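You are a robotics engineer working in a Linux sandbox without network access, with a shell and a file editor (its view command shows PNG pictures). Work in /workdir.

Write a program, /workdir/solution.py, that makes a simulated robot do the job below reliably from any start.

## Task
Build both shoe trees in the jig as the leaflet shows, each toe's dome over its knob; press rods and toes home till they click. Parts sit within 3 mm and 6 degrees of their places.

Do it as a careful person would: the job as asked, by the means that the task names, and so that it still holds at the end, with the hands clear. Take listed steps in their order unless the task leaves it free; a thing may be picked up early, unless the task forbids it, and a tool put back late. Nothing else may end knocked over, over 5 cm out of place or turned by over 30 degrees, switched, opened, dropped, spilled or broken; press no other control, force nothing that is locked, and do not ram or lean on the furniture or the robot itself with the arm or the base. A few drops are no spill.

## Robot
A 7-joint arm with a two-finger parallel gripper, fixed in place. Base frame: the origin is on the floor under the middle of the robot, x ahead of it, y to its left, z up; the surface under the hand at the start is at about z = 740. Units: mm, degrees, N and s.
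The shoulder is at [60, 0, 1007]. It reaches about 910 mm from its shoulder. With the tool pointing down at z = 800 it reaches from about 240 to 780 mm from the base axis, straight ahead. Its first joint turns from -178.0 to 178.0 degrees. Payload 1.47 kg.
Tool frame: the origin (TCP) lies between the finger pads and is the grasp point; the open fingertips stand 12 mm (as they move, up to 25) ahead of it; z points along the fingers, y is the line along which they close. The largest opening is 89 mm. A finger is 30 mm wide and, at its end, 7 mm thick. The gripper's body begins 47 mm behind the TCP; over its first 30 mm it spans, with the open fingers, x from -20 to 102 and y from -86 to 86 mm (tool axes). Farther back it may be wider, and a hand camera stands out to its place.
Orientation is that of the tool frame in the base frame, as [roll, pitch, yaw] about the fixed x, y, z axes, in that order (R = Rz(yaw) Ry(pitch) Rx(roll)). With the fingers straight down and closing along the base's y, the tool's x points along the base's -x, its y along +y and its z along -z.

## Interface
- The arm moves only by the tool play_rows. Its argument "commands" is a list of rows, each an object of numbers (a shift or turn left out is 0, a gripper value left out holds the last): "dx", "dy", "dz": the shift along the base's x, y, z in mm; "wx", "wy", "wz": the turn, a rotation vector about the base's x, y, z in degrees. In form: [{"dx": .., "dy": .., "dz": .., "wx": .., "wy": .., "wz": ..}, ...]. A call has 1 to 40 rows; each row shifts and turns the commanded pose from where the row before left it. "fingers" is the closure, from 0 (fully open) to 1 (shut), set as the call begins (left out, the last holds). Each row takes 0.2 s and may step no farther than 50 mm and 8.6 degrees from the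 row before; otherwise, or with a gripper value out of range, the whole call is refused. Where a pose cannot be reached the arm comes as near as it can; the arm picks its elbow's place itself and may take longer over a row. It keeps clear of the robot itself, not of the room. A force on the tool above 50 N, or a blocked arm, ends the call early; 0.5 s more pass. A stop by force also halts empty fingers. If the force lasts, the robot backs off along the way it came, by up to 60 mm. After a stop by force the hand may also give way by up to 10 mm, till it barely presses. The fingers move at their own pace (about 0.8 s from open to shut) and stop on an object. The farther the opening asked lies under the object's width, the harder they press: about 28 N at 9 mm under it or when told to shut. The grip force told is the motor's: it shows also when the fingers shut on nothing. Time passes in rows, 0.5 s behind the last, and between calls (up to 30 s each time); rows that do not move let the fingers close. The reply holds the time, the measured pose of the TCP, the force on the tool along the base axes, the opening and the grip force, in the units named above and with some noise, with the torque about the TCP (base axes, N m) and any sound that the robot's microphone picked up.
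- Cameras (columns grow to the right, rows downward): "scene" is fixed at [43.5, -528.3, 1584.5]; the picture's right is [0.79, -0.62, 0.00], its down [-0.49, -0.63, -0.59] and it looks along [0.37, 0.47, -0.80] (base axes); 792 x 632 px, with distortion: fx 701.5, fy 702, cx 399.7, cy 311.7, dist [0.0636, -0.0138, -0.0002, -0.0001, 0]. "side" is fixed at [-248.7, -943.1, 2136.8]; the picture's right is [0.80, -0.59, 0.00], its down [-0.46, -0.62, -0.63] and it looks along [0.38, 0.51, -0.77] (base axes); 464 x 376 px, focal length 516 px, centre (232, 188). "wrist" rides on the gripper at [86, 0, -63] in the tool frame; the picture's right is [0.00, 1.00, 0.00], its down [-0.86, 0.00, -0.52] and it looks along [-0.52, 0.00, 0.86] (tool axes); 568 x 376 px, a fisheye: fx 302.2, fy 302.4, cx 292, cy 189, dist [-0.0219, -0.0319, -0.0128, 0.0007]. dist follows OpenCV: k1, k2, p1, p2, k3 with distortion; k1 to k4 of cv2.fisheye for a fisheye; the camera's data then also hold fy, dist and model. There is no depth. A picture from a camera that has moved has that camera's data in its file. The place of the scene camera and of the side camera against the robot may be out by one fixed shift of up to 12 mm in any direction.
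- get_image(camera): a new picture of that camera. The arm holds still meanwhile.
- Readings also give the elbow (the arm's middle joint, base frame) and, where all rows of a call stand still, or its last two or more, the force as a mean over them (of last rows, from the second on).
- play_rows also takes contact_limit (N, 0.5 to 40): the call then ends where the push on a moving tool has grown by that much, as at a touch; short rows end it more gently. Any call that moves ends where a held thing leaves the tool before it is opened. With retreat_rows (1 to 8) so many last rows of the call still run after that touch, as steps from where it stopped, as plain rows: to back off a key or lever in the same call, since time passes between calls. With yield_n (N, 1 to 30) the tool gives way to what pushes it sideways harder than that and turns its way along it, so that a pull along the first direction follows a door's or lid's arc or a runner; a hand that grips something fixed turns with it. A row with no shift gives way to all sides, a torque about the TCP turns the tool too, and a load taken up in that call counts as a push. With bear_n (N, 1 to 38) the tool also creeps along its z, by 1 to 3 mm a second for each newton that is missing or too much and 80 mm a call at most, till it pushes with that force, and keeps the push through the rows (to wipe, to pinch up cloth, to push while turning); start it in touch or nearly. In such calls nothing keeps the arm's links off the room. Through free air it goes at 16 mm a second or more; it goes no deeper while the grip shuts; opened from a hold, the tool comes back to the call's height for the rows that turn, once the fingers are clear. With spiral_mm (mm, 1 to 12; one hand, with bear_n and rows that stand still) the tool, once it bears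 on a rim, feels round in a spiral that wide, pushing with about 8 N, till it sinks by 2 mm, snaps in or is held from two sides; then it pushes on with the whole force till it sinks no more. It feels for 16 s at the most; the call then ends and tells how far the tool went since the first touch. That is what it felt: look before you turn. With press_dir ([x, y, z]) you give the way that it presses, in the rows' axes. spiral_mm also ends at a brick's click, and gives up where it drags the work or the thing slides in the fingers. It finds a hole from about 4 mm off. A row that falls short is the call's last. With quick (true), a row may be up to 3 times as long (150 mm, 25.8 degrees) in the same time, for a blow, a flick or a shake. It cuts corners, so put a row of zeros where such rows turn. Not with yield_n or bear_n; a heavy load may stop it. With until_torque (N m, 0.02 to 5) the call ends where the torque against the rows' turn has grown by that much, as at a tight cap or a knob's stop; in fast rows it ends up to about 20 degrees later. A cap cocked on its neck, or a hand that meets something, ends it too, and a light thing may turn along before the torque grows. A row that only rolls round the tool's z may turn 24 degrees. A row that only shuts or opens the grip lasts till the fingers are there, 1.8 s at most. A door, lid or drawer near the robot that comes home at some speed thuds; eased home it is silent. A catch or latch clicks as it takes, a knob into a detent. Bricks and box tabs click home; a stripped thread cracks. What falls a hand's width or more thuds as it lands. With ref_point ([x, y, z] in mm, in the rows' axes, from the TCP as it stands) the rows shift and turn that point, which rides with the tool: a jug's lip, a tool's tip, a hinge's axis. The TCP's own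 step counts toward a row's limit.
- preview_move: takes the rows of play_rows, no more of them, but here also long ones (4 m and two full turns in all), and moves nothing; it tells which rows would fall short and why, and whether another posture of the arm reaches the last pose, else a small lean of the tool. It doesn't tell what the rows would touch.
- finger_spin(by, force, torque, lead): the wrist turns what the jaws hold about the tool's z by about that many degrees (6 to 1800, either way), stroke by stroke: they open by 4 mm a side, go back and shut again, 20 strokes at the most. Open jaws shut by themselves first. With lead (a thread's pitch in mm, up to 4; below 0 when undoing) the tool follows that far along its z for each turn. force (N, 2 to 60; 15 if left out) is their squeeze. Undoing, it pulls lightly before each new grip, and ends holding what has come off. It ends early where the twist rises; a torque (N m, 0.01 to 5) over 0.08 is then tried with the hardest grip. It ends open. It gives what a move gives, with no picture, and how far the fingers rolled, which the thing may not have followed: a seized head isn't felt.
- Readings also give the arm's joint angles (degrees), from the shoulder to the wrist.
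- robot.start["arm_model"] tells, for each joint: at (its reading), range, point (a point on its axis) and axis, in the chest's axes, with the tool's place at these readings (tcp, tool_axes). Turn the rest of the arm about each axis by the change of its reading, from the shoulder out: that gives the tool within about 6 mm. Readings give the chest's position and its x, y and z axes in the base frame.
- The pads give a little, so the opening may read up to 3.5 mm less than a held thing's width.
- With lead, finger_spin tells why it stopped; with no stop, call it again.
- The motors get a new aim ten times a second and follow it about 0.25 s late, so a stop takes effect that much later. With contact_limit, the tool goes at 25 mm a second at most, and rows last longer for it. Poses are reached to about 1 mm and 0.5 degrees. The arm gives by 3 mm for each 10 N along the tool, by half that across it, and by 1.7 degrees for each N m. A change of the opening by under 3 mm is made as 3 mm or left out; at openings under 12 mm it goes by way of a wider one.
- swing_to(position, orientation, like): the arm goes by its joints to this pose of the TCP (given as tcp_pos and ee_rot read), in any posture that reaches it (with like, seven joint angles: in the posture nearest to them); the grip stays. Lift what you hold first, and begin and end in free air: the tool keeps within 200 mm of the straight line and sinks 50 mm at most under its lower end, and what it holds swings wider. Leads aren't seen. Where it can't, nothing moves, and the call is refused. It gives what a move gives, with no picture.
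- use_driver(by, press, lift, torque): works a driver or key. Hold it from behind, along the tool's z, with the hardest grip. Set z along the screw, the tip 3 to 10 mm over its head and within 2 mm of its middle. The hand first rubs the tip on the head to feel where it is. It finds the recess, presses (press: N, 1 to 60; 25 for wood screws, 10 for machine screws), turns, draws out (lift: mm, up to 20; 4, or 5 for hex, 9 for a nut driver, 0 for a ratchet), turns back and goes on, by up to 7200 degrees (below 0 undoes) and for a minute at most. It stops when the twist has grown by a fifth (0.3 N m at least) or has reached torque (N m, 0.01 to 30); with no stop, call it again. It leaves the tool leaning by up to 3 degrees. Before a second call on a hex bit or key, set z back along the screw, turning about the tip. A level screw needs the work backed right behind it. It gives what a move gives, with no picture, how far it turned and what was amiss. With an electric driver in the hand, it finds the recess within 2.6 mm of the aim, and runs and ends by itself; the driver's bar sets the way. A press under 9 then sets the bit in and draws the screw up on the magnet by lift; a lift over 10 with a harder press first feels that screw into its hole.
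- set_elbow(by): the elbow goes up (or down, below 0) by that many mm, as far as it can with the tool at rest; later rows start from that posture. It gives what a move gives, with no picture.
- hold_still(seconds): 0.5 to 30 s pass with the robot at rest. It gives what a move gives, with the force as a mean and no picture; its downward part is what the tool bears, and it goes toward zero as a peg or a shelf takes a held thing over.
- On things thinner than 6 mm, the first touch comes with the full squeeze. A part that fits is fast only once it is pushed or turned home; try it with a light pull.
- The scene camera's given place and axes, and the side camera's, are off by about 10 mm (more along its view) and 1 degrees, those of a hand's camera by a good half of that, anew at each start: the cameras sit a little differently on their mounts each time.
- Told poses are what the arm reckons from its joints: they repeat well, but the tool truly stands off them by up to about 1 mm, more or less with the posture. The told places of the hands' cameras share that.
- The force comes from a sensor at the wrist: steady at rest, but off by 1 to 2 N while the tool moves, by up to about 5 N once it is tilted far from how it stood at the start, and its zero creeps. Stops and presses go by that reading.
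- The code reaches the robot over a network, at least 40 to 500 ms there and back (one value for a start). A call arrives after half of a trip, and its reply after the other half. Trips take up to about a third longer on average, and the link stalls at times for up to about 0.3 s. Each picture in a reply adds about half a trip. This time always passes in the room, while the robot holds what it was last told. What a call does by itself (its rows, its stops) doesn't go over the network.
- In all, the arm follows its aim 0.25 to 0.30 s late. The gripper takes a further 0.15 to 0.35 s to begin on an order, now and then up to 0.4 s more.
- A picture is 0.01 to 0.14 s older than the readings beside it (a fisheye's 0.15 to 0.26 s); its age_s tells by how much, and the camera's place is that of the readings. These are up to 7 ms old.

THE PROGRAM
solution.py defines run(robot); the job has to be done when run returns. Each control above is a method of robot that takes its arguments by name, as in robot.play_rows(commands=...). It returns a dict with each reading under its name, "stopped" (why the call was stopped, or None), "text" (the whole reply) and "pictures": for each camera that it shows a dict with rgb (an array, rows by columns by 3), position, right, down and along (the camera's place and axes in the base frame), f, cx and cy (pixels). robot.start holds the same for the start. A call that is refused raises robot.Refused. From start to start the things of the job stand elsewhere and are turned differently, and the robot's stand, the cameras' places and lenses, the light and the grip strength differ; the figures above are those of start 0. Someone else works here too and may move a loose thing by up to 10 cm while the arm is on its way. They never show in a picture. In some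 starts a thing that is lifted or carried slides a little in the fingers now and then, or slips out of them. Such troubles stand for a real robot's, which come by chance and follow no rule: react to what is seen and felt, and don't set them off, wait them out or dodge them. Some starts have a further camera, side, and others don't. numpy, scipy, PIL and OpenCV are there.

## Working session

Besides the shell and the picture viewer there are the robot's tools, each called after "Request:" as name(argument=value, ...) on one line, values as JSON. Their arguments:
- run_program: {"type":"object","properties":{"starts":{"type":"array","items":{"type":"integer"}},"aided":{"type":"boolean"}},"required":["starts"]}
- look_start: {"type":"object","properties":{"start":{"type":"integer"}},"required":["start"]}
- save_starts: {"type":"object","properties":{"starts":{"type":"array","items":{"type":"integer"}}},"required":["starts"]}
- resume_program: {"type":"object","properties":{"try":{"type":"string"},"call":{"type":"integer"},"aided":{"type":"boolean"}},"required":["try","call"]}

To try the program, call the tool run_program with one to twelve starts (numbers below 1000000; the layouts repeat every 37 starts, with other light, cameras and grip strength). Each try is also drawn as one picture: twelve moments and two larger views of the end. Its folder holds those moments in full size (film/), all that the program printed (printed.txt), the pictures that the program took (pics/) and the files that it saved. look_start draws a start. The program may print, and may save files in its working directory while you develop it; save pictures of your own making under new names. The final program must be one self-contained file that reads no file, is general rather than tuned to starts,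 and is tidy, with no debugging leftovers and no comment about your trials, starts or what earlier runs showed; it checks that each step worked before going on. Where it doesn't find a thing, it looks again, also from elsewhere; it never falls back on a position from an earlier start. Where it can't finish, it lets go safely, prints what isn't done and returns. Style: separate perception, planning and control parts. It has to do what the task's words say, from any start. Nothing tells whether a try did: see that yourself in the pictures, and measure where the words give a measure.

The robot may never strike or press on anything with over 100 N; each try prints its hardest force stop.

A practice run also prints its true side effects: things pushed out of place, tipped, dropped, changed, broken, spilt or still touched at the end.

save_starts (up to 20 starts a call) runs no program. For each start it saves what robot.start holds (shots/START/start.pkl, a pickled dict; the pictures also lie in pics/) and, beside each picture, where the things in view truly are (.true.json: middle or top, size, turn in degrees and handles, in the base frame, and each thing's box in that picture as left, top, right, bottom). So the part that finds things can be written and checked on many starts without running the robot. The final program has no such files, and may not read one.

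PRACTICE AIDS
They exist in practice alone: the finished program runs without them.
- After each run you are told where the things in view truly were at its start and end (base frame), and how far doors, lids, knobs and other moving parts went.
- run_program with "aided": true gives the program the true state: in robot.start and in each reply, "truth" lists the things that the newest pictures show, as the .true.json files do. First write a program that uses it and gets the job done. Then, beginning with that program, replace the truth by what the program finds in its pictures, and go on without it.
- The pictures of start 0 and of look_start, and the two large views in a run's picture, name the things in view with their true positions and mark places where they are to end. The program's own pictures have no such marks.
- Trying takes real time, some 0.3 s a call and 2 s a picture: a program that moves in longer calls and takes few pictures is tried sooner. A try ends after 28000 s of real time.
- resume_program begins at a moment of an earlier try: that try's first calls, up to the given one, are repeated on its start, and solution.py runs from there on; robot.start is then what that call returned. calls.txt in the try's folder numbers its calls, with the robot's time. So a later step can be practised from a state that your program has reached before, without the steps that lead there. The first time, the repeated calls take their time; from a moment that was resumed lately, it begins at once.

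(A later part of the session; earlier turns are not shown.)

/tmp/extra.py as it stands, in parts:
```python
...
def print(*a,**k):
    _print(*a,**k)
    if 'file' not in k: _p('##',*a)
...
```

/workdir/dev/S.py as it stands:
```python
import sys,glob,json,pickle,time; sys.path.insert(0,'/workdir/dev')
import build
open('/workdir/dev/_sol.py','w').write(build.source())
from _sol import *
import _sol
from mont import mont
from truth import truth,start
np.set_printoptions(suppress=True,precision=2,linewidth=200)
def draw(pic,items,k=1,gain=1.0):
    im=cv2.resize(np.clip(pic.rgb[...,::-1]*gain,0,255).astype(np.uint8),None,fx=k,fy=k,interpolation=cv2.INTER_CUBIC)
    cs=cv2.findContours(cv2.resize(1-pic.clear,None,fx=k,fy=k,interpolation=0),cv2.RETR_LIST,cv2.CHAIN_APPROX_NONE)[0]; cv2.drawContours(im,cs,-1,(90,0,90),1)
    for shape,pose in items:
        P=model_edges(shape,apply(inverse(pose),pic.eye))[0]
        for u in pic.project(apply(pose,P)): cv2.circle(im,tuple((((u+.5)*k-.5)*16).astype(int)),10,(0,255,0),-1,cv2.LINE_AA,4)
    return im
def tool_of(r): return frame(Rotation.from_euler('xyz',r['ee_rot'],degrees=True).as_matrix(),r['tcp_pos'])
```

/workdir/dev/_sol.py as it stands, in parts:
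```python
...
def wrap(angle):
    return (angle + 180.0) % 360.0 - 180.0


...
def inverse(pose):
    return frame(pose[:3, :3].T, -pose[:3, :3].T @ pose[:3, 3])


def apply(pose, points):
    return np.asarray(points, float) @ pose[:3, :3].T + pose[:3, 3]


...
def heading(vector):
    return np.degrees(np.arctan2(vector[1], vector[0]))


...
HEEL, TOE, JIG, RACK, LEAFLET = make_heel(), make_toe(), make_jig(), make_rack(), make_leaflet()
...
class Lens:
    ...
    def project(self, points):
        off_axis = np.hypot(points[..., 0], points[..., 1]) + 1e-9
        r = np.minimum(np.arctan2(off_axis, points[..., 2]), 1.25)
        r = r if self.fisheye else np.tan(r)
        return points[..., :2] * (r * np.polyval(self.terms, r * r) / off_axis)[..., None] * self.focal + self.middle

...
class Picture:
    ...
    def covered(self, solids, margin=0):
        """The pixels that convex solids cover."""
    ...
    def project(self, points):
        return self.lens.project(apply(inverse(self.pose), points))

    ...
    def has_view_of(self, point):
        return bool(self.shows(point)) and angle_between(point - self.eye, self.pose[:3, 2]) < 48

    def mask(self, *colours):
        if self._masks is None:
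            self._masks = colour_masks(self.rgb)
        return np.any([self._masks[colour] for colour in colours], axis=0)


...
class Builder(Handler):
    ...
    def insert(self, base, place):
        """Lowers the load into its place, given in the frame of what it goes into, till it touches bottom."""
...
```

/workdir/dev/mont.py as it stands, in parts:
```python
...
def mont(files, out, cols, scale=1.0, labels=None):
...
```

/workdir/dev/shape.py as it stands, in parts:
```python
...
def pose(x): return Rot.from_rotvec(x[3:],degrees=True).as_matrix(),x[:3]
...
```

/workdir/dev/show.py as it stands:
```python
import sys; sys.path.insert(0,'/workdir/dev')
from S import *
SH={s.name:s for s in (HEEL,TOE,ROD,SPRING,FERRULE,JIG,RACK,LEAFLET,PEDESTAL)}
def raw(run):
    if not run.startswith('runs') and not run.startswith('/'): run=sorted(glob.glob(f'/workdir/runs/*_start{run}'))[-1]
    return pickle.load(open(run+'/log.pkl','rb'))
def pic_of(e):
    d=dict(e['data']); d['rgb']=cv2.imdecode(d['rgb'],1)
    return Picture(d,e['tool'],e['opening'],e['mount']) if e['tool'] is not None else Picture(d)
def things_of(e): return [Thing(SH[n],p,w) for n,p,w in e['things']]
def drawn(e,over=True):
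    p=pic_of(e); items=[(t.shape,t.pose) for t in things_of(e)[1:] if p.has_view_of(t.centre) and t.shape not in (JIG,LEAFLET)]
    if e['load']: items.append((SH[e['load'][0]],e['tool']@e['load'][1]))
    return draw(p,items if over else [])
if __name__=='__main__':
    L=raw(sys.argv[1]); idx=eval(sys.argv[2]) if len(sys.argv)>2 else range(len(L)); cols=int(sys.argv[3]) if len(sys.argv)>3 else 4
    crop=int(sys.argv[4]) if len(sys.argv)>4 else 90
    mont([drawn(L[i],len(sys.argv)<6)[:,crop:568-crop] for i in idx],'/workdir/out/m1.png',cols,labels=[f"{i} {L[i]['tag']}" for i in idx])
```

Request:
run_program(starts=[217,221,222,223,224,225,226,227,228,229,230,231], aided=true)

```text
start 217: the program ran to its end; ended at 844 s after 444 calls; force stops 0; side effects: none; picture: runs/037_start217/film.png
truly, at the start (base frame, mm): heel block middle [344.0, 264.0, 775.0], turned -96.0 degrees; coil spring middle [486.0, -163.0, 790.0], turned 99.0 degrees; spring ferrule middle [287.0, -174.0, 746.0], turned 156.0 degrees; coil spring middle [492.0, -202.0, 790.0], turned 99.0 degrees; spring ferrule middle [346.0, 75.0, 746.0], turned -2.0 degrees; heel block middle [523.0, 452.0, 775.0], turned -112.0 degrees; coil spring middle [499.0, -242.0, 790.0], turned 99.0 degrees; spring ferrule middle [290.0, 105.0, 746.0], turned -36.0 degrees; coil spring middle [505.0, -281.0, 790.0], turned 99.0 degrees; spring ferrule middle [296.0, -122.0, 746.0], turned -98.0 degrees; brass rod middle [533.0, -155.0, 799.0], turned 99.0 degrees; brass rod middle [540.0, -195.0, 799.0], turned 99.0 degrees; toe block middle [608.0, 26.0, 755.0], turned -95.0 degrees; brass rod middle [546.0, -234.0, 799.0], turned 99.0 degrees; brass rod middle [552.0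, -274.0, 799.0], turned 99.0 degrees; toe block middle [588.0, 198.0, 755.0], turned 149.0 degrees
truly, at the end (base frame, mm): heel block middle [441.0, -25.0, 791.0], turned -90.0 degrees; coil spring middle [451.0, 140.0, 848.0], turned -45.0 degrees; coil spring middle [450.0, -39.0, 848.0], turned 148.0 degrees; heel block middle [441.0, 126.0, 791.0], turned -90.0 degrees; coil spring middle [451.0, 112.0, 848.0], turned 152.0 degrees; coil spring middle [451.0, -11.0, 848.0], turned 135.0 degrees; brass rod middle [450.0, 140.0, 855.0], turned 135.0 degrees; brass rod middle [451.0, 112.0, 855.0], turned 135.0 degrees; toe block middle [448.0, -25.0, 946.0], turned -90.0 degrees; brass rod middle [450.0, -39.0, 855.0], turned -119.0 degrees; brass rod middle [450.0, -11.0, 855.0], turned -31.0 degrees; toe block middle [448.0, 126.0, 946.0], turned -89.0 degrees; shoe tree jig middle [450.0, 50.0, 765.0], turned -90.0 degrees
Trouble with a toe: it is not where it was.
Both shoe trees are built.

start 221: the program ran to its end; ended at 664 s after 376 calls; force stops 0; side effects: none; picture: runs/037_start221/film.png
truly, at the start (base frame, mm): heel block middle [177.0, 312.0, 775.0], turned 121.0 degrees; coil spring middle [607.0, 198.0, 790.0], turned 131.0 degrees; spring ferrule middle [393.0, 119.0, 746.0], turned 174.0 degrees; coil spring middle [634.0, 168.0, 790.0], turned 131.0 degrees; spring ferrule middle [565.0, 363.0, 746.0], turned -131.0 degrees; heel block middle [139.0, 541.0, 775.0], turned -167.0 degrees; coil spring middle [660.0, 138.0, 790.0], turned 131.0 degrees; spring ferrule middle [623.0, 301.0, 746.0], turned 98.0 degrees; coil spring middle [686.0, 107.0, 790.0], turned 131.0 degrees; spring ferrule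 middle [409.0, 167.0, 746.0], turned -131.0 degrees; brass rod middle [643.0, 229.0, 799.0], turned 131.0 degrees; brass rod middle [670.0, 199.0, 799.0], turned 131.0 degrees; toe block middle [398.0, 548.0, 755.0], turned 92.0 degrees; brass rod middle [696.0, 169.0, 799.0], turned 131.0 degrees; brass rod middle [722.0, 139.0, 799.0], turned 131.0 degrees; toe block middle [265.0, 657.0, 755.0], turned 127.0 degrees
truly, at the end (base frame, mm): heel block middle [435.0, 259.0, 791.0], turned -46.0 degrees; coil spring middle [607.0, 198.0, 790.0], turned 131.0 degrees; spring ferrule middle [393.0, 119.0, 746.0], turned 174.0 degrees; coil spring middle [633.0, 168.0, 790.0], turned 131.0 degrees; spring ferrule middle [565.0, 363.0, 746.0], turned -131.0 degrees; heel block middle [329.0, 365.0, 791.0], turned -43.0 degrees; coil spring middle [660.0, 138.0, 790.0], turned 131.0 degrees; spring ferrule middle [623.0, 301.0, 746.0], turned 98.0 degrees; coil spring middle [686.0, 107.0, 790.0], turned 131.0 degrees; spring ferrule middle [409.0, 167.0, 746.0], turned -131.0 degrees; brass rod middle [346.0, 362.0, 855.0], turned -164.0 degrees; brass rod middle [452.0, 256.0, 855.0], turned -45.0 degrees; toe block middle [398.0, 548.0, 755.0], turned 92.0 degrees; brass rod middle [432.0, 276.0, 855.0], turned 180.0 degrees; brass rod middle [571.0, 496.0, 744.0], turned 45.0 degrees; toe block middle [265.0, 657.0, 755.0], turned 127.0 degrees
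Trouble with a rod: it slipped in the fingers.
Trouble with a rod: it is not where it was.
Trouble with a rod: it slipped in the fingers.
Stopped, as no more rods are to be found. Not done: the rods, springs, ferrules, toes.

start 222: the program ran to its end; ended at 806 s after 407 calls; force stops 0; side effects: none; picture: runs/037_start222/film.png
truly, at the start (base frame, mm): heel block middle [326.0, -65.0, 775.0], turned -164.0 degrees; coil spring middle [399.0, -242.0, 790.0], turned 91.0 degrees; spring ferrule middle [324.0, -140.0, 746.0], turned -2.0 degrees; coil spring middle [399.0, -282.0, 790.0], turned 91.0 degrees; spring ferrule middle [329.0, -376.0, 746.0], turned -7.0 degrees; heel block middle [409.0, 326.0, 775.0], turned -110.0 degrees; coil spring middle [400.0, -322.0, 790.0], turned 91.0 degrees; spring ferrule middle [371.0, -450.0, 746.0], turned -52.0 degrees; coil spring middle [400.0, -362.0, 790.0], turned 91.0 degrees; spring ferrule middle [616.0, -246.0, 746.0], turned -108.0 degrees; brass rod middle [446.0, -241.0, 799.0], turned 91.0 degrees; brass rod middle [447.0, -281.0, 799.0], turned 91.0 degrees; toe block middle [429.0, 182.0, 755.0], turned -146.0 degrees; brass rod middle [448.0, -321.0, 799.0], turned 91.0 degrees; brass rod middle [448.0, -361.0, 799.0], turned 91.0 degrees; toe block middle [608.0, 294.0, 755.0], turned 131.0 degrees
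truly, at the end (base frame, mm): heel block middle [440.0, 25.0, 791.0], turned -91.0 degrees; coil spring middle [450.0, 39.0, 848.0], turned 150.0 degrees; coil spring middle [449.0, 11.0, 848.0], turned 148.0 degrees; spring ferrule middle [450.0, -140.0, 877.0], turned -126.0 degrees; heel block middle [441.0, -125.0, 791.0], turned -90.0 degrees; coil spring middle [450.0, -111.0, 848.0], turned -78.0 degrees; spring ferrule middle [451.0, -111.0, 877.0], turned -6.0 degrees; coil spring middle [450.0, -140.0, 848.0], turned -62.0 degrees; spring ferrule middle [450.0, 10.0, 877.0], turned -80.0 degrees; brass rod middle [450.0, -139.0, 855.0], turned -46.0 degrees; brass rod middle [450.0, -111.0, 855.0], turned -44.0 degrees; toe block middle [448.0, -125.0, 946.0], turned -90.0 degrees; brass rod middle [449.0, 11.0, 855.0], turned -136.0 degrees; brass rod middle [450.0, 39.0, 855.0], turned -31.0 degrees; toe block middle [447.0, 25.0, 946.0], turned -90.0 degrees; shoe tree jig middle [450.0, -50.0, 765.0], turned -90.0 degrees
Both shoe trees are built.

start 223: the program ran to its end; ended at 993 s after 520 calls; force stops 0; side effects: none; picture: runs/037_start223/film.png
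truly, at the start (base frame, mm): heel block middle [541.0, 117.0, 775.0], turned 173.0 degrees; coil spring middle [633.0, -269.0, 790.0], turned 88.0 degrees; spring ferrule middle [555.0, -146.0, 746.0], turned 156.0 degrees; coil spring middle [632.0, -309.0, 790.0], turned 88.0 degrees; spring ferrule middle [643.0, -211.0, 746.0], turned -139.0 degrees; heel block middle [576.0, 284.0, 775.0], turned -168.0 degrees; coil spring middle [631.0, -349.0, 790.0], turned 88.0 degrees; spring ferrule middle [552.0, -321.0, 746.0], turned -114.0 degrees; coil spring middle [630.0, -389.0, 790.0], turned 88.0 degrees; spring ferrule middle [579.0, -391.0, 746.0], turned 67.0 degrees; brass rod middle [681.0, -270.0, 799.0], turned 88.0 degrees; brass rod middle [680.0, -310.0, 799.0], turned 88.0 degrees; toe block middle [773.0, 370.0, 755.0], turned -157.0 degrees; brass rod middle [679.0, -350.0, 799.0], turned 88.0 degrees; brass rod middle [678.0, -390.0, 799.0], turned 88.0 degrees; toe block middle [764.0, 110.0, 755.0], turned -6.0 degrees
truly, at the end (base frame, mm): heel block middle [641.0, 26.0, 791.0], turned -92.0 degrees; coil spring middle [651.0, -112.0, 848.0], turned 120.0 degrees; coil spring middle [651.0, -140.0, 848.0], turned -47.0 degrees; heel block middle [641.0, -125.0, 791.0], turned -90.0 degrees; coil spring middle [649.0, 11.0, 848.0], turned -93.0 degrees; spring ferrule middle [651.0, -112.0, 877.0], turned -70.0 degrees; coil spring middle [651.0, 40.0, 848.0], turned 94.0 degrees; spring ferrule middle [649.0, 12.0, 877.0], turned 126.0 degrees; brass rod middle [651.0, -139.0, 855.0], turned -90.0 degrees; brass rod middle [651.0, -111.0, 855.0], turned -89.0 degrees; toe block middle [648.0, 26.0, 946.0], turned -92.0 degrees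; brass rod middle [649.0, 12.0, 855.0], turned -167.0 degrees; brass rod middle [650.0, 40.0, 855.0], turned 44.0 degrees; toe block middle [648.0, -125.0, 946.0], turned -90.0 degrees; shoe tree jig middle [650.0, -50.0, 765.0], turned -90.0 degrees
Trouble with a ferrule: it slipped in the fingers.
Both shoe trees are built.

start 224: the program ran to its end; ended at 989 s after 475 calls; force stops 0; side effects: none; picture: runs/037_start224/film.png
truly, at the start (base frame, mm): heel block middle [130.0, 403.0, 775.0], turned 52.0 degrees; coil spring middle [609.0, 330.0, 790.0], turned 99.0 degrees; spring ferrule middle [216.0, 390.0, 746.0], turned -168.0 degrees; coil spring middle [616.0, 291.0, 790.0], turned 99.0 degrees; spring ferrule middle [508.0, 195.0, 746.0], turned -22.0 degrees; heel block middle [130.0, 539.0, 775.0], turned 150.0 degrees; coil spring middle [622.0, 251.0, 790.0], turned 99.0 degrees; spring ferrule middle [289.0, 359.0, 746.0], turned 166.0 degrees; coil spring middle [629.0, 212.0, 790.0], turned 99.0 degrees; spring ferrule middle [421.0, 151.0, 746.0], turned 66.0 degrees; brass rod middle [657.0, 338.0, 799.0], turned 99.0 degrees; brass rod middle [663.0, 298.0, 799.0], turned 99.0 degrees; toe block middle [324.0, 602.0, 755.0], turned -87.0 degrees; brass rod middle [670.0, 259.0, 799.0], turned 99.0 degrees; brass rod middle [676.0, 219.0, 799.0], turned 99.0 degrees; toe block middle [95.0, 685.0, 755.0], turned 9.0 degrees
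truly, at the end (base frame, mm): heel block middle [400.0, 365.0, 791.0], turned -45.0 degrees; coil spring middle [310.0, 468.0, 848.0], turned -16.0 degrees; coil spring middle [417.0, 362.0, 848.0], turned -15.0 degrees; spring ferrule middle [310.0, 468.0, 877.0], turned 53.0 degrees; heel block middle [294.0, 471.0, 791.0], turned -46.0 degrees; coil spring middle [397.0, 382.0, 848.0], turned -13.0 degrees; coil spring middle [292.0, 488.0, 848.0], turned 167.0 degrees; spring ferrule middle [291.0, 487.0, 877.0], turned 92.0 degrees; brass rod middle [291.0, 488.0, 855.0], turned -60.0 degrees; brass rod middle [417.0, 362.0, 855.0], turned -30.0 degrees; toe block middle [299.0, 476.0, 946.0], turned -47.0 degrees; brass rod middle [397.0, 382.0, 855.0], turned -29.0 degrees; brass rod middle [310.0, 468.0, 855.0], turned 13.0 degrees; toe block middle [405.0, 370.0, 946.0], turned -45.0 degrees; shoe tree jig middle [354.0, 424.0, 765.0], turned -45.0 degrees
Both shoe trees are built.

start 225: the program ran to its end; ended at 1071 s after 447 calls; force stops 0; side effects: none; picture: runs/037_start225/film.png
truly, at the start (base frame, mm): heel block middle [129.0, 588.0, 775.0], turned -106.0 degrees; coil spring middle [560.0, 214.0, 790.0], turned 122.0 degrees; spring ferrule middle [282.0, 348.0, 746.0], turned 128.0 degrees; coil spring middle [582.0, 180.0, 790.0], turned 122.0 degrees; spring ferrule middle [451.0, 198.0, 746.0], turned -9.0 degrees; heel block middle [51.0, 510.0, 775.0], turned -1.0 degrees; coil spring middle [603.0, 146.0, 790.0], turned 122.0 degrees; spring ferrule middle [405.0, 142.0, 746.0], turned -68.0 degrees; coil spring middle [624.0, 112.0, 790.0], turned 122.0 degrees; spring ferrule middle [741.0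, 376.0, 746.0], turned 157.0 degrees; brass rod middle [601.0, 239.0, 799.0], turned 122.0 degrees; brass rod middle [622.0, 205.0, 799.0], turned 122.0 degrees; toe block middle [329.0, 244.0, 755.0], turned -170.0 degrees; brass rod middle [644.0, 172.0, 799.0], turned 122.0 degrees; brass rod middle [665.0, 138.0, 799.0], turned 122.0 degrees; toe block middle [229.0, 425.0, 755.0], turned -43.0 degrees
truly, at the end (base frame, mm): heel block middle [364.0, 400.0, 791.0], turned -45.0 degrees; coil spring middle [488.0, 291.0, 848.0], turned -167.0 degrees; coil spring middle [469.0, 311.0, 848.0], turned 149.0 degrees; heel block middle [472.0, 294.0, 791.0], turned -45.0 degrees; coil spring middle [380.0, 398.0, 848.0], turned 13.0 degrees; coil spring middle [362.0, 416.0, 848.0], turned 167.0 degrees; brass rod middle [488.0, 291.0, 855.0], turned 1.0 degrees; brass rod middle [468.0, 311.0, 855.0], turned 166.0 degrees; toe block middle [476.0, 299.0, 946.0], turned -45.0 degrees; brass rod middle [381.0, 397.0, 855.0], turned -166.0 degrees; brass rod middle [361.0, 417.0, 855.0], turned 1.0 degrees; toe block middle [369.0, 405.0, 946.0], turned -45.0 degrees; shoe tree jig middle [424.0, 354.0, 765.0], turned -45.0 degrees
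Trouble with a toe: it is not where it was.
Both shoe trees are built.

start 226: the program ran to its end; ended at 1519 s after 746 calls; force stops 0; side effects: none; picture: runs/037_start226/film.png
truly, at the start (base frame, mm): heel block middle [208.0, 518.0, 775.0], turned -43.0 degrees; coil spring middle [538.0, 172.0, 790.0], turned 131.0 degrees; spring ferrule middle [680.0, 185.0, 746.0], turned -17.0 degrees; coil spring middle [564.0, 142.0, 790.0], turned 131.0 degrees; spring ferrule middle [237.0, 287.0, 746.0], turned 175.0 degrees; heel block middle [288.0, 679.0, 775.0], turned -101.0 degrees; coil spring middle [590.0, 112.0, 790.0], turned 131.0 degrees; spring ferrule middle [302.0, 269.0, 746.0], turned -54.0 degrees; coil spring middle [617.0, 82.0, 790.0], turned 131.0 degrees; spring ferrule middle [289.0, 318.0, 746.0], turned -62.0 degrees; brass rod middle [574.0, 204.0, 799.0], turned 131.0 degrees; brass rod middle [600.0, 174.0, 799.0], turned 131.0 degrees; toe block middle [132.0, 405.0, 755.0], turned 11.0 degrees; brass rod middle [626.0, 144.0, 799.0], turned 131.0 degrees; brass rod middle [653.0, 114.0, 799.0], turned 131.0 degrees; toe block middle [86.0, 593.0, 755.0], turned -5.0 degrees
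truly, at the end (base frame, mm): heel block middle [435.0, 330.0, 791.0], turned -45.0 degrees; coil spring middle [451.0, 327.0, 848.0], turned -1.0 degrees; coil spring middle [431.0, 346.0, 848.0], turned -7.0 degrees; heel block middle [330.0, 436.0, 791.0], turned -45.0 degrees; coil spring middle [347.0, 432.0, 848.0], turned -150.0 degrees; coil spring middle [326.0, 453.0, 848.0], turned 146.0 degrees; brass rod middle [346.0, 432.0, 855.0], turned 30.0 degrees; toe block middle [335.0, 441.0, 946.0], turned -45.0 degrees; toe block middle [440.0, 334.0, 946.0], turned -45.0 degrees; shoe tree jig middle [389.0, 389.0, 765.0], turned -45.0 degrees; leaflet middle [574.0, 553.0, 873.0], turned -63.0 degrees
Trouble with a spring: it slipped in the fingers.
Trouble with a spring: it is not where it was.
Trouble with a spring: there is no clear way.
Trouble with a spring: it is not where it was.
Trouble with a spring: it is not where it was.
Trouble with a spring: it is not where it was.
Trouble with a spring: it is not where it was.
Trouble with a ferrule: it was not between the fingers.
Both shoe trees are built.

start 227: the program ran to its end; ended at 907 s after 448 calls; force stops 0; side effects: none; picture: runs/037_start227/film.png
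truly, at the start (base frame, mm): heel block middle [226.0, 458.0, 775.0], turned -12.0 degrees; coil spring middle [509.0, 111.0, 790.0], turned 166.0 degrees; spring ferrule middle [751.0, 210.0, 746.0], turned 113.0 degrees; coil spring middle [548.0, 101.0, 790.0], turned 166.0 degrees; spring ferrule middle [467.0, 363.0, 746.0], turned 40.0 degrees; heel block middle [49.0, 495.0, 775.0], turned 171.0 degrees; coil spring middle [587.0, 91.0, 790.0], turned 166.0 degrees; spring ferrule middle [777.0, 182.0, 746.0], turned -48.0 degrees; coil spring middle [625.0, 81.0, 790.0], turned 166.0 degrees; spring ferrule middle [664.0, -26.0, 746.0], turned -170.0 degrees; brass rod middle [521.0, 157.0, 799.0], turned 166.0 degrees; brass rod middle [560.0, 147.0, 799.0], turned 166.0 degrees; toe block middle [244.0, 284.0, 755.0], turned 178.0 degrees; brass rod middle [598.0, 138.0, 799.0], turned 166.0 degrees; brass rod middle [637.0, 128.0, 799.0], turned 166.0 degrees; toe block middle [189.0, 588.0, 755.0], turned 139.0 degrees
truly, at the end (base frame, mm): heel block middle [435.0, 259.0, 791.0], turned -46.0 degrees; coil spring middle [433.0, 276.0, 848.0], turned -32.0 degrees; coil spring middle [327.0, 381.0, 848.0], turned -149.0 degrees; heel block middle [330.0, 364.0, 791.0], turned -44.0 degrees; coil spring middle [346.0, 361.0, 848.0], turned -30.0 degrees; coil spring middle [452.0, 256.0, 848.0], turned -167.0 degrees; brass rod middle [432.0, 276.0, 855.0], turned -1.0 degrees; brass rod middle [326.0, 381.0, 855.0], turned 30.0 degrees; toe block middle [440.0, 264.0, 946.0], turned -46.0 degrees; brass rod middle [451.0, 256.0, 855.0], turned -15.0 degrees; brass rod middle [346.0, 361.0, 855.0], turned 76.0 degrees; toe block middle [335.0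, 369.0, 946.0], turned -45.0 degrees; shoe tree jig middle [389.0, 318.0, 765.0], turned -45.0 degrees
Both shoe trees are built.

start 228: the program ran to its end; ended at 842 s after 427 calls; force stops 0; side effects: none; picture: runs/037_start228/film.png
truly, at the start (base frame, mm): heel block middle [482.0, 245.0, 775.0], turned -166.0 degrees; coil spring middle [474.0, -293.0, 790.0], turned 99.0 degrees; spring ferrule middle [452.0, -580.0, 746.0], turned 92.0 degrees; coil spring middle [480.0, -333.0, 790.0], turned 99.0 degrees; spring ferrule middle [391.0, -408.0, 746.0], turned 142.0 degrees; heel block middle [309.0, 290.0, 775.0], turned -145.0 degrees; coil spring middle [487.0, -372.0, 790.0], turned 99.0 degrees; spring ferrule middle [409.0, -365.0, 746.0], turned 16.0 degrees; coil spring middle [493.0, -412.0, 790.0], turned 99.0 degrees; spring ferrule middle [278.0, -418.0, 746.0], turned 167.0 degrees; brass rod middle [521.0, -286.0, 799.0], turned 99.0 degrees; brass rod middle [528.0, -325.0, 799.0], turned 99.0 degrees; toe block middle [664.0, 209.0, 755.0], turned -135.0 degrees; brass rod middle [534.0, -365.0, 799.0], turned 99.0 degrees; brass rod middle [541.0, -404.0, 799.0], turned 99.0 degrees; toe block middle [427.0, 134.0, 755.0], turned -108.0 degrees
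truly, at the end (base frame, mm): heel block middle [441.0, -25.0, 791.0], turned -90.0 degrees; coil spring middle [451.0, -12.0, 848.0], turned 122.0 degrees; spring ferrule middle [450.0, -39.0, 877.0], turned 16.0 degrees; coil spring middle [451.0, -160.0, 848.0], turned 118.0 degrees; spring ferrule middle [450.0, -11.0, 877.0], turned -166.0 degrees; heel block middle [441.0, -174.0, 791.0], turned -90.0 degrees; coil spring middle [450.0, -189.0, 848.0], turned 119.0 degrees; spring ferrule middle [450.0, -188.0, 877.0], turned 45.0 degrees; coil spring middle [451.0, -40.0, 848.0], turned -43.0 degrees; brass rod middle [450.0, -39.0, 855.0], turned -76.0 degrees; brass rod middle [450.0, -189.0, 855.0], turned 166.0 degrees; toe block middle [448.0, -175.0, 946.0], turned -91.0 degrees; brass rod middle [451.0, -161.0, 855.0], turned 134.0 degrees; brass rod middle [450.0, -11.0, 855.0], turned -16.0 degrees; toe block middle [448.0, -25.0, 946.0], turned -90.0 degrees; shoe tree jig middle [450.0, -100.0, 765.0], turned -90.0 degrees
Trouble with a ferrule: it slipped in the fingers.
Both shoe trees are built.

start 229: the program ran to its end; ended at 814 s after 372 calls; force stops 0; side effects: none; picture: runs/037_start229/film.png
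truly, at the start (base frame, mm): heel block middle [558.0, 206.0, 775.0], turned 61.0 degrees; coil spring middle [434.0, -221.0, 790.0], turned 92.0 degrees; spring ferrule middle [302.0, 66.0, 746.0], turned -128.0 degrees; coil spring middle [436.0, -261.0, 790.0], turned 92.0 degrees; spring ferrule middle [378.0, -428.0, 746.0], turned 8.0 degrees; heel block middle [405.0, 343.0, 775.0], turned 9.0 degrees; coil spring middle [437.0, -301.0, 790.0], turned 92.0 degrees; spring ferrule middle [276.0, -290.0, 746.0], turned 92.0 degrees; coil spring middle [439.0, -341.0, 790.0], turned 92.0 degrees; spring ferrule middle [340.0, -70.0, 746.0], turned -172.0 degrees; brass rod middle [482.0, -219.0, 799.0], turned 92.0 degrees; brass rod middle [484.0, -259.0, 799.0], turned 92.0 degrees; toe block middle [362.0, 243.0, 755.0], turned 92.0 degrees; brass rod middle [485.0, -299.0, 799.0], turned 92.0 degrees; brass rod middle [487.0, -339.0, 799.0], turned 92.0 degrees; toe block middle [416.0, 475.0, 755.0], turned 35.0 degrees
truly, at the end (base frame, mm): heel block middle [441.0, 76.0, 791.0], turned -91.0 degrees; coil spring middle [451.0, 62.0, 848.0], turned -179.0 degrees; coil spring middle [451.0, -61.0, 848.0], turned -76.0 degrees; spring ferrule middle [450.0, -60.0, 877.0], turned -111.0 degrees; heel block middle [441.0, -75.0, 791.0], turned -90.0 degrees; coil spring middle [450.0, 90.0, 848.0], turned 167.0 degrees; spring ferrule middle [450.0, -88.0, 877.0], turned -178.0 degrees; coil spring middle [451.0, -88.0, 848.0], turned 118.0 degrees; brass rod middle [451.0, -89.0, 855.0], turned -165.0 degrees; brass rod middle [450.0, -61.0, 855.0], turned -45.0 degrees; toe block middle [448.0, 76.0, 946.0], turned -90.0 degrees; brass rod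 middle [450.0, 62.0, 855.0], turned -136.0 degrees; brass rod middle [450.0, 90.0, 855.0], turned -31.0 degrees; toe block middle [448.0, -75.0, 946.0], turned -90.0 degrees; shoe tree jig middle [450.0, 0.0, 765.0], turned -90.0 degrees
Both shoe trees are built.

start 230: the program ran to its end; ended at 865 s after 405 calls; force stops 0; side effects: none; picture: runs/037_start230/film.png
truly, at the start (base frame, mm): heel block middle [504.0, 256.0, 775.0], turned 1.0 degrees; coil spring middle [497.0, -219.0, 790.0], turned 83.0 degrees; spring ferrule middle [314.0, -143.0, 746.0], turned -43.0 degrees; coil spring middle [492.0, -258.0, 790.0], turned 83.0 degrees; spring ferrule middle [359.0, -135.0, 746.0], turned -18.0 degrees; heel block middle [336.0, -17.0, 775.0], turned 98.0 degrees; coil spring middle [487.0, -298.0, 790.0], turned 83.0 degrees; spring ferrule middle [512.0, -410.0, 746.0], turned 147.0 degrees; coil spring middle [482.0, -338.0, 790.0], turned 83.0 degrees; spring ferrule middle [350.0, -72.0, 746.0], turned -6.0 degrees; brass rod middle [545.0, -224.0, 799.0], turned 83.0 degrees; brass rod middle [540.0, -264.0, 799.0], turned 83.0 degrees; toe block middle [305.0, 321.0, 755.0], turned -171.0 degrees; brass rod middle [535.0, -304.0, 799.0], turned 83.0 degrees; brass rod middle [530.0, -344.0, 799.0], turned 83.0 degrees; toe block middle [537.0, 414.0, 755.0], turned 98.0 degrees
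truly, at the end (base frame, mm): heel block middle [440.0, -75.0, 791.0], turned -88.0 degrees; coil spring middle [449.0, -61.0, 848.0], turned -28.0 degrees; coil spring middle [450.0, -89.0, 848.0], turned 120.0 degrees; heel block middle [440.0, 75.0, 791.0], turned -88.0 degrees; coil spring middle [449.0, 90.0, 848.0], turned 152.0 degrees; spring ferrule middle [450.0, -88.0, 877.0], turned 12.0 degrees; coil spring middle [450.0, 61.0, 848.0], turned 105.0 degrees; brass rod middle [450.0, 61.0, 855.0], turned 121.0 degrees; brass rod middle [450.0, -89.0, 855.0], turned -89.0 degrees; toe block middle [447.0, -75.0, 946.0], turned -89.0 degrees; brass rod middle [449.0, -61.0, 855.0], turned 135.0 degrees; brass rod middle [449.0, 89.0, 855.0], turned -45.0 degrees; toe block middle [447.0, 75.0, 946.0], turned -89.0 degrees; shoe tree jig middle [450.0, 0.0, 765.0], turned -90.0 degrees
Both shoe trees are built.

start 231: the program ran to its end; ended at 871 s after 408 calls; force stops 0; side effects: none; picture: runs/037_start231/film.png
truly, at the start (base frame, mm): heel block middle [67.0, 440.0, 775.0], turned -155.0 degrees; coil spring middle [521.0, 133.0, 790.0], turned 156.0 degrees; spring ferrule middle [556.0, 354.0, 746.0], turned -56.0 degrees; coil spring middle [557.0, 117.0, 790.0], turned 156.0 degrees; spring ferrule middle [399.0, 163.0, 746.0], turned 115.0 degrees; heel block middle [289.0, 217.0, 775.0], turned 13.0 degrees; coil spring middle [594.0, 101.0, 790.0], turned 156.0 degrees; spring ferrule middle [740.0, 150.0, 746.0], turned -104.0 degrees; coil spring middle [630.0, 85.0, 790.0], turned 156.0 degrees; spring ferrule middle [733.0, 50.0, 746.0], turned -27.0 degrees; brass rod middle [540.0, 177.0,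 799.0], turned 156.0 degrees; brass rod middle [577.0, 161.0, 799.0], turned 156.0 degrees; toe block middle [248.0, 481.0, 755.0], turned -47.0 degrees; brass rod middle [613.0, 145.0, 799.0], turned 156.0 degrees; brass rod middle [650.0, 129.0, 799.0], turned 156.0 degrees; toe block middle [433.0, 479.0, 803.0], turned 134.0 degrees
truly, at the end (base frame, mm): heel block middle [329.0, 365.0, 791.0], turned -45.0 degrees; coil spring middle [346.0, 362.0, 848.0], turned -167.0 degrees; coil spring middle [326.0, 381.0, 848.0], turned -135.0 degrees; heel block middle [436.0, 259.0, 791.0], turned -45.0 degrees; coil spring middle [432.0, 276.0, 848.0], turned -31.0 degrees; coil spring middle [453.0, 256.0, 848.0], turned -46.0 degrees; brass rod middle [452.0, 256.0, 855.0], turned 150.0 degrees; toe block middle [334.0, 370.0, 946.0], turned -45.0 degrees; toe block middle [441.0, 264.0, 946.0], turned -45.0 degrees; shoe tree jig middle [389.0, 318.0, 765.0], turned -45.0 degrees
Both shoe trees are built.
```

```bash
cd /workdir && grep -v "confirm<search\|truth-est" runs/037_start221/trace.txt | awk '$1>=290' | cut -c1-190 | head -90
```

```text
291   #47 confirm<is_seen rod [0. 0. 0. 0. 0. 0. 0.] 0.0 0
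291    explain rod [479.8 283.3 794.5] [-0.  0.  1.] 0.51
291    explain rod [1082.1  193.8  743.5] [-0.  1. -0.] 0.35
291    explain rod [652.  122.9 771.2] [-0.  1. -0.] 0.43
291    explain rod [479.4 283.9 810.2] [-0. -0.  1.] 0.88
291   #47 confirm<is_seen rod [0. 0. 0. 0. 0. 0. 0.] 0.0 0
291    explain rod [479.8 283.3 794.5] [-0.  0.  1.] 0.51
291    explain rod [1082.1  193.8  743.5] [-0.  1. -0.] 0.35
291    explain rod [652.  122.9 771.2] [-0.  1. -0.] 0.43
291    explain rod [479.4 283.9 810.2] [-0. -0.  1.] 0.88
291   #47 confirm<is_seen rod [0. 0. 0. 0. 0. 0. 0.] 0.0 0
291    explain rod [479.8 283.3 794.5] [-0.  0.  1.] 0.51
291    explain rod [1082.1  193.8  743.5] [-0.  1. -0.] 0.35
291    explain rod [652.  122.9 771.2] [-0.  1. -0.] 0.43
291    explain rod [479.4 283.9 810.2] [-0. -0.  1.] 0.88
316   #52 confirm<is_seen rod [0. 0. 0. 0. 0. 0. 0.] 0.0 0
316    explain rod [479.1 284.8 809.7] [-0. -0.  1.] 0.72
316   #52 confirm<is_seen rod [0. 0. 0. 0. 0. 0. 0.] 0.0 0
316    explain rod [479.1 284.8 809.7] [-0. -0.  1.] 0.72
316   #52 confirm<is_seen rod [0. 0. 0. 0. 0. 0. 0.] 0.0 0
316    explain rod [479.1 284.8 809.7] [-0. -0.  1.] 0.72
339   !travel there is no clear way [  71.8  600.6 1082.2] [ 0.5  0.  -0.9]
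339   #56 confirm<is_seen rod [0. 0. 0. 0. 0. 0. 0.] 0.0 0
339    explain rod [478.9 284.2 810.2] [-0. -0.  1.] 0.84
354   #59 confirm<is_seen rod [0. 0. 0. 0. 0. 0. 0.] 0.0 0
354 approach rod [478.9 284.2 810.2] cost 0.0 final True w 7 z [-0. -0. -1.]
360   #60 confirm<approach rod [ 1.1 -0.2 -0.  -0.   0.   0.  -0.4] 0.77 92
360   #60 confirm<approach rod [-6.4 -4.9  0.  -0.  -0.   0.  -0. ] 0.86 59
360 approach rod [643.  229.8 799.2] cost 0.0 final True w 7 z [ 0. -0. -1.]
368   #61 confirm<approach rack [ 0.  -0.5 -0.1  0.   0.   0.2 -0.2] 1.0 132
368   #61 confirm<approach rod [ 0.2 -0.3 -0.   0.   0.2 -0.  -0.3] 0.96 72
375   #62 confirm<take rod [-0.1  0.9  0.   0.  -0.  -0.  -0.3] 0.98 102
377    set_opening<grip [643.5 228.9 851.6] F [0.3 0.3 0.4] w 6.8   
379   #63 inspect<take rod [-0.1 -0.3 -0.1 -0.1 -0.   0.  -0.4] 0.93 77
379   #63 inspect<take rod [-0.1 -0.3 -0.1 -0.1 -0.   0.  -0.4] 0.93 77
383   #64 inspect<insert rod [-0.1  0.  -0.1  0.1 -0.   0.  -0.3] 0.98 77
383   #64 inspect<insert rod [-0.1  0.  -0.1  0.2 -0.   0.  -0.3] 0.98 77
383   #64 confirm<insert heel [-0.4 -0.  -0.  -0.   0.   0.2 -0.1] 0.98 70
393    feel<insert [346.2 361.5 907.9] F [ 0.5 -0.2  1. ] w 6.8 stopped in row 10: TOUCH  
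393  inserted [-0.2 -1.2  0.7] w 6.8 tilt 0.2
394    press<build_in [345.8 361.5 907.7] F [ 1.1 -0.5  3.8] w 6.8   
395    press<build_in [346.3 361.9 907.7] F [ 0.4 -0.9  5.3] w 6.8   
396    press<build_in [346.7 361.4 906.6] F [ 0.7 -1.1  6.9] w 6.8  snap 
401   #65 confirm<is_seen rod [ 0.5  0.7 -0.5  0.   0.1 -0.  -0.3] 0.96 68
401 approach rod [472.5 279.3 794.5] cost 14.4 final False w 7 z [ 0.2 -0.8 -0.5]
409   #66 confirm<approach rod [ 15.3 -24.2   0.   -0.    0.   -0.   -0.2] 0.36 63
409   #66 confirm<approach rod [ 5.1 12.2  0.  -0.   0.  -0.  -0.2] 0.88 89
409 approach rod [477.6 291.4 794.5] cost 2.0 final True w 7 z [ 0.  0. -1.]
414   #67 confirm<approach rod [ 1.7 -8.6  0.   0.   0.   0.  -0.1] 0.89 75
414 approach rod [479.3 282.9 794.5] cost 2.3 final True w 7 z [ 0. -0. -1.]
419   #68 confirm<approach rod [-4.9 -4.7  0.   0.   0.   0.  -0. ] 0.83 76
419   #68 confirm<approach rod [-7.  -7.   0.  -0.  -0.   0.   0.4] 0.92 49
419 approach rod [472.3 275.8 794.5] cost 15.0 final False w 7 z [-0.5  0.9  0. ]
428   #69 confirm<approach rod [-1.9 -1.  -0.  -0.   0.   0.  -0. ] 0.12 39
428   #69 confirm<approach rod [-2.9 -1.6 -0.   0.  -0.   0.   0. ] 0.12 38
428 ## Trouble with a rod: it is not where it was.
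462    explain rod [491.  270.3 802.9] [ 0.2 -0.2  1. ] 0.4
462    explain rod [649.1 125.5 771.2] [-0.  1.  0.] 0.4
462    explain rod [479.  284.  810.2] [-0. -0.  1.] 0.88
480   #79 confirm<is_seen rod [ 0.7 -0.1 -2.   0.   0.4 -0.  -0.2] 0.75 242
480 approach rod [479.7 283.9 808.2] cost 0.5 final True w 7 z [-0. -0. -1.]
486   #80 confirm<approach rod [-0.9 -0.6 -0.  -0.  -0.   0.  -0.1] 0.79 88
486   #80 confirm<approach rod [-7.1 -7.3  0.  -0.  -0.  -0.   0.3] 0.76 46
493   #81 confirm<take rod [-0.5 -1.   0.   0.   0.   0.  -0.1] 0.8 126
495    set_opening<grip [480.  283.5 859.6] F [ 0.3 -0.4  0.1] w 6.8   
497   #82 inspect<take rod [-0.   0.5  0.  -0.4 -0.   0.  -0.8] 0.61 77
497   #82 inspect<take rod [-0.   0.5  0.  -0.4 -0.   0.  -0.8] 0.62 77
500    travel<insert [ 427.2  318.  1029.5] F [0.4 0.1 0.5] w 0.0 stopped in row 8: the held thing left the tool; the commanded pose is now the measured one thud 
500   !travel it slipped in the fingers [325.1 381.1 944.8] [-0. -0. -1.]
500 ## Trouble with a rod: it slipped in the fingers.
524    explain rod [674.7  95.5 771.2] [ 0.  1. -0.] 0.35
524    explain rod [674.7  95.5 771.2] [ 0.  1. -0.] 0.35
524    explain rod [674.7  95.5 771.2] [ 0.  1. -0.] 0.35
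543    explain rod [639.3 137.2 771.3] [-0.  1.  0.] 0.4
543    explain rod [639.3 137.2 771.3] [-0.  1.  0.] 0.4
543    explain rod [639.3 137.2 771.3] [-0.  1.  0.] 0.4
590   !travel there is no clear way [  71.8  600.6 1082.2] [ 0.5  0.  -0.9]
611    explain rod [649.9 123.5 771.5] [0. 1. 0.] 0.42
611    explain rod [649.9 123.5 771.5] [0. 1. 0.] 0.42
611    explain rod [649.9 123.5 771.5] [0. 1. 0.] 0.42
635    explain rod [1063.6  229.6  743.5] [-0.  1. -0.] 0.31
635    explain rod [1063.6  229.6  743.5] [-0.  1. -0.] 0.31
635    explain rod [1063.6  229.6  743.5] [-0.  1. -0.] 0.31
659   !travel there is no clear way [  71.8  600.6 1082.2] [ 0.5  0.  -0.9]
659 ## Stopped, as no more rods are to be found. Not done: the rods, springs, ferrules, toes.
664 END cpu 56
```

View /workdir/runs/037_start221/film.png

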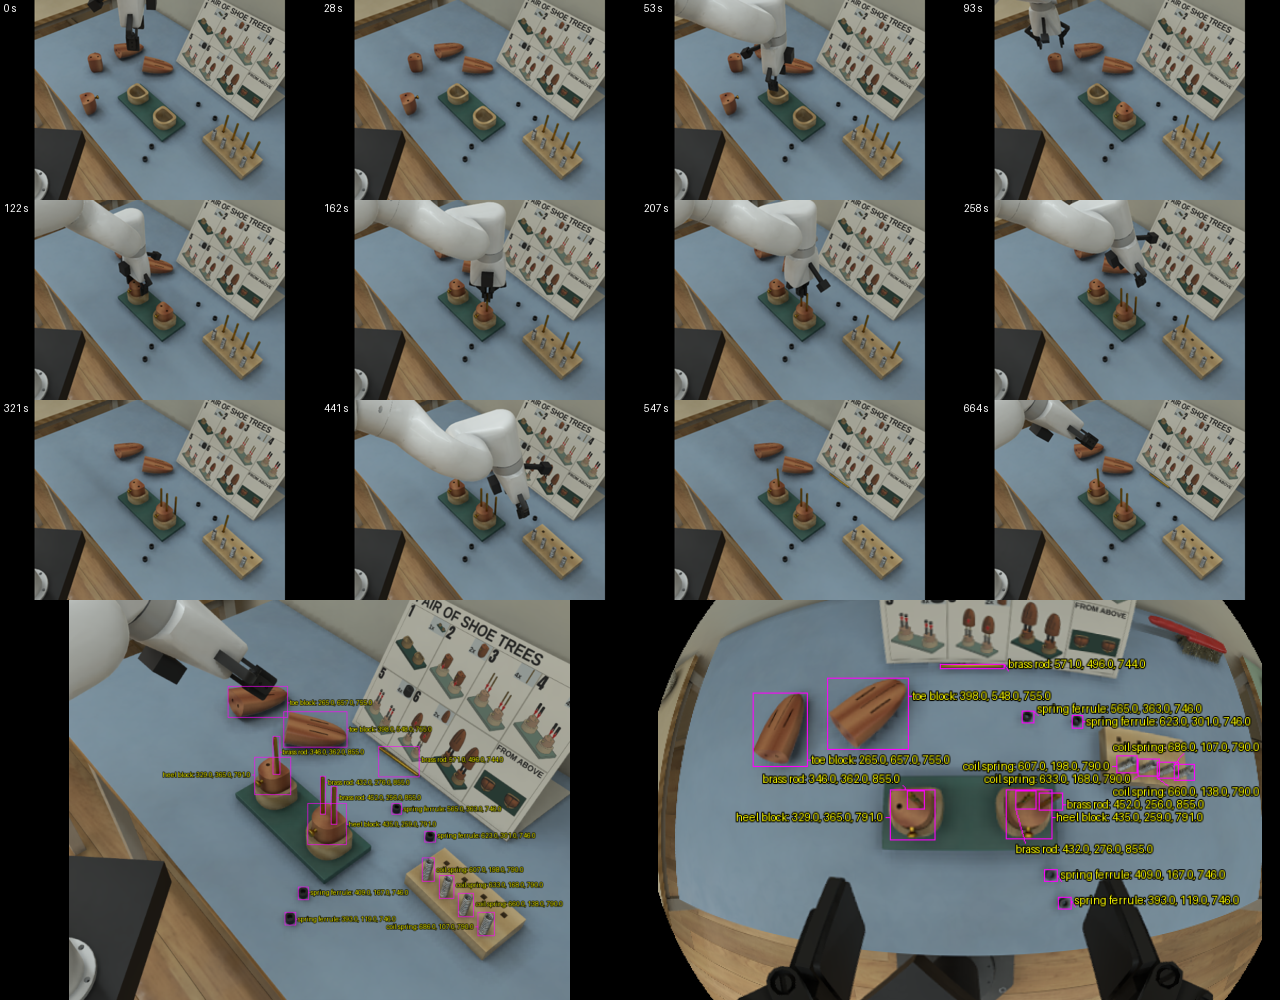

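```bash
cd /workdir && cat > /tmp/m.py <<'E'
import sys; sys.path.insert(0,'/workdir/dev')
from show import *
L=raw('runs/037_start221')
c=np.array([571,496,744.]); ims=[];lab=[]
for i in range(83,len(L)):
    e=L[i]; p=pic_of(e)
    if not p.has_view_of(c) or len(ims)>=12: continue
    u=p.project(c).astype(int); K=things_of(e)[1:]
    cov=p.covered([s for t in K for s in t.solids],2)
    m=np.zeros(p.rgb.shape,np.uint8); m[p.mask('table')]=(200,90,60); m[p.mask('grey')]=(160,160,160); m[p.mask('dark')]=(255,0,255); m[p.mask('beige')]=(120,200,200); m[p.mask('brass')]=(0,255,255); m[cov]//=2
    crop=lambda im:cv2.resize(np.pad(im,((60,60),(60,60),(0,0)))[u[1]+30:u[1]+90,u[0]:u[0]+120],None,fx=2.5,fy=2.5,interpolation=0)
    ims.append(np.vstack([crop(p.rgb[...,::-1].astype(np.uint8)),crop(m)])); lab.append(f"{i}")
mont(ims[:8],'/workdir/out/m1.png',4,labels=lab)
lf=[t for t in things_of(L[90]) if t.shape is LEAFLET][0]; print(apply(inverse(lf.pose),c), lf.pose[:3,3],heading(lf.pose[:,0]))
E
python3 /tmp/m.py
```

```text
[60.98  2.41  3.3 ] [612.89 451.68 739.94] 132.84738685047054
```

View /workdir/out/m1.png

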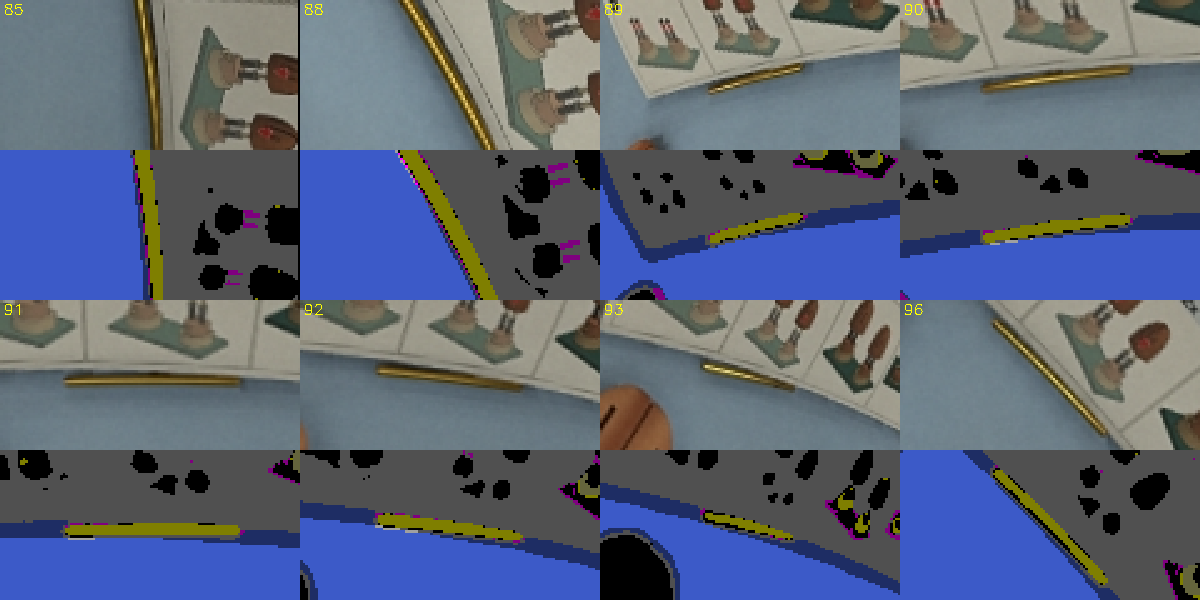

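```bash
cd /workdir && cat dev/t_wall.py | cut -c1-240; cat > /tmp/lf.py <<'E'
import sys; sys.path.insert(0,'/workdir/dev')
from show import *
for run in sorted(glob.glob('runs/03[07]_*')):
    L=raw(run); T=[t for e in L for t in (e['truth'] or []) if t['name']=='leaflet']
    lf=[t for t in things_of(L[14]) if t.shape is LEAFLET]
    if T and lf: print(run[5:],apply(inverse(lf[0].pose),T[0]['centre']).round(1),T[0]['size'],T[0].get('tilt'),T[0]['foot_top_z'],round(wrap(heading(lf[0].pose[:,0])-T[0]['yaw']),1))
E
python3 /tmp/lf.py; python3 dev/t_wall.py 2>&1 | tail -30 | cut -c1-200
```

```text
import sys; sys.path.insert(0,'/workdir/dev')
from show import *
st=pickle.load(open(sorted(glob.glob('/workdir/shots/*/start.pkl'))[0],'rb')); arm=ArmModel(st)
L=raw('runs/028_start74'); e=L[53]; T=things_of(e); rod=[t for t in T if t.shape is ROD and t.where=='loose'][0]
rod.pose=ROD.settled(rod.pose); heel=[t for t in T if t.shape is HEEL][1]; goal=heel.pose@shift(14,0,29)
P=Planner(arm,Obstacles([t for t in T if t is not rod]),e['table'],[])
for d in (0,-5,-10,-20,-30):
    th=Thing(ROD,moved(rod.pose,d*rod.pose[:3,2]*np.sign(-rod.pose[0,2]))); t0=time.time()
    tr=P.transfer(th,35,goal,37.5); t1=time.time(); dr=P.dragging(th)
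    print(d,th.centre,'room',P.obstacles.room(th.pose[None],balls_of(ROD,np.eye(4))),tr and (round(tr.cost,1),tr.final,tr.tool[:3,3],tr.tool[:3,2]),dr and (dr.pull,dr.raking,dr.tool[:3,3],dr.tool[:3,2],dr.tool[:3,0]),round(t1-t0,1),round(ti
0 [ 409.32 -212.8   743.5 ] room [-1.65] (np.float64(13.7), np.False_, array([ 348.37, -215.47,  765.25]), array([ 0.,  0., -1.])) (array([-79.92,  -3.5 ,   0.  ]), False, array([ 355.55, -218.78,  77
-5 [ 414.31 -212.58  743.5 ] room [-1.88] (np.float64(14.7), np.False_, array([ 353.37, -215.25,  765.25]), array([ 0.,  0., -1.])) (array([-79.92,  -3.5 ,   0.  ]), False, array([ 359.91, -214.96,  7
-10 [ 419.31 -212.36  743.5 ] room [-1.76] (np.float64(15.7), np.False_, array([ 358.36, -215.03,  765.25]), array([ 0.,  0., -1.])) None 0.9 8.5
-20 [ 429.3  -211.92  743.5 ] room [-1.87] (np.float64(14.9), np.False_, array([ 490.24, -209.25,  765.25]), array([ 0.,  0., -1.])) (array([119.88,   5.26,   0.  ]), False, array([ 479.17, -199.83,  
-30 [ 439.29 -211.48  743.5 ] room [-1.62] (np.float64(9.4), np.True_, array([ 484.24, -209.51,  765.25]), array([ 0.,  0., -1.])) (array([119.88,   5.26,   0.  ]), False, array([ 489.16, -199.39,  77
```

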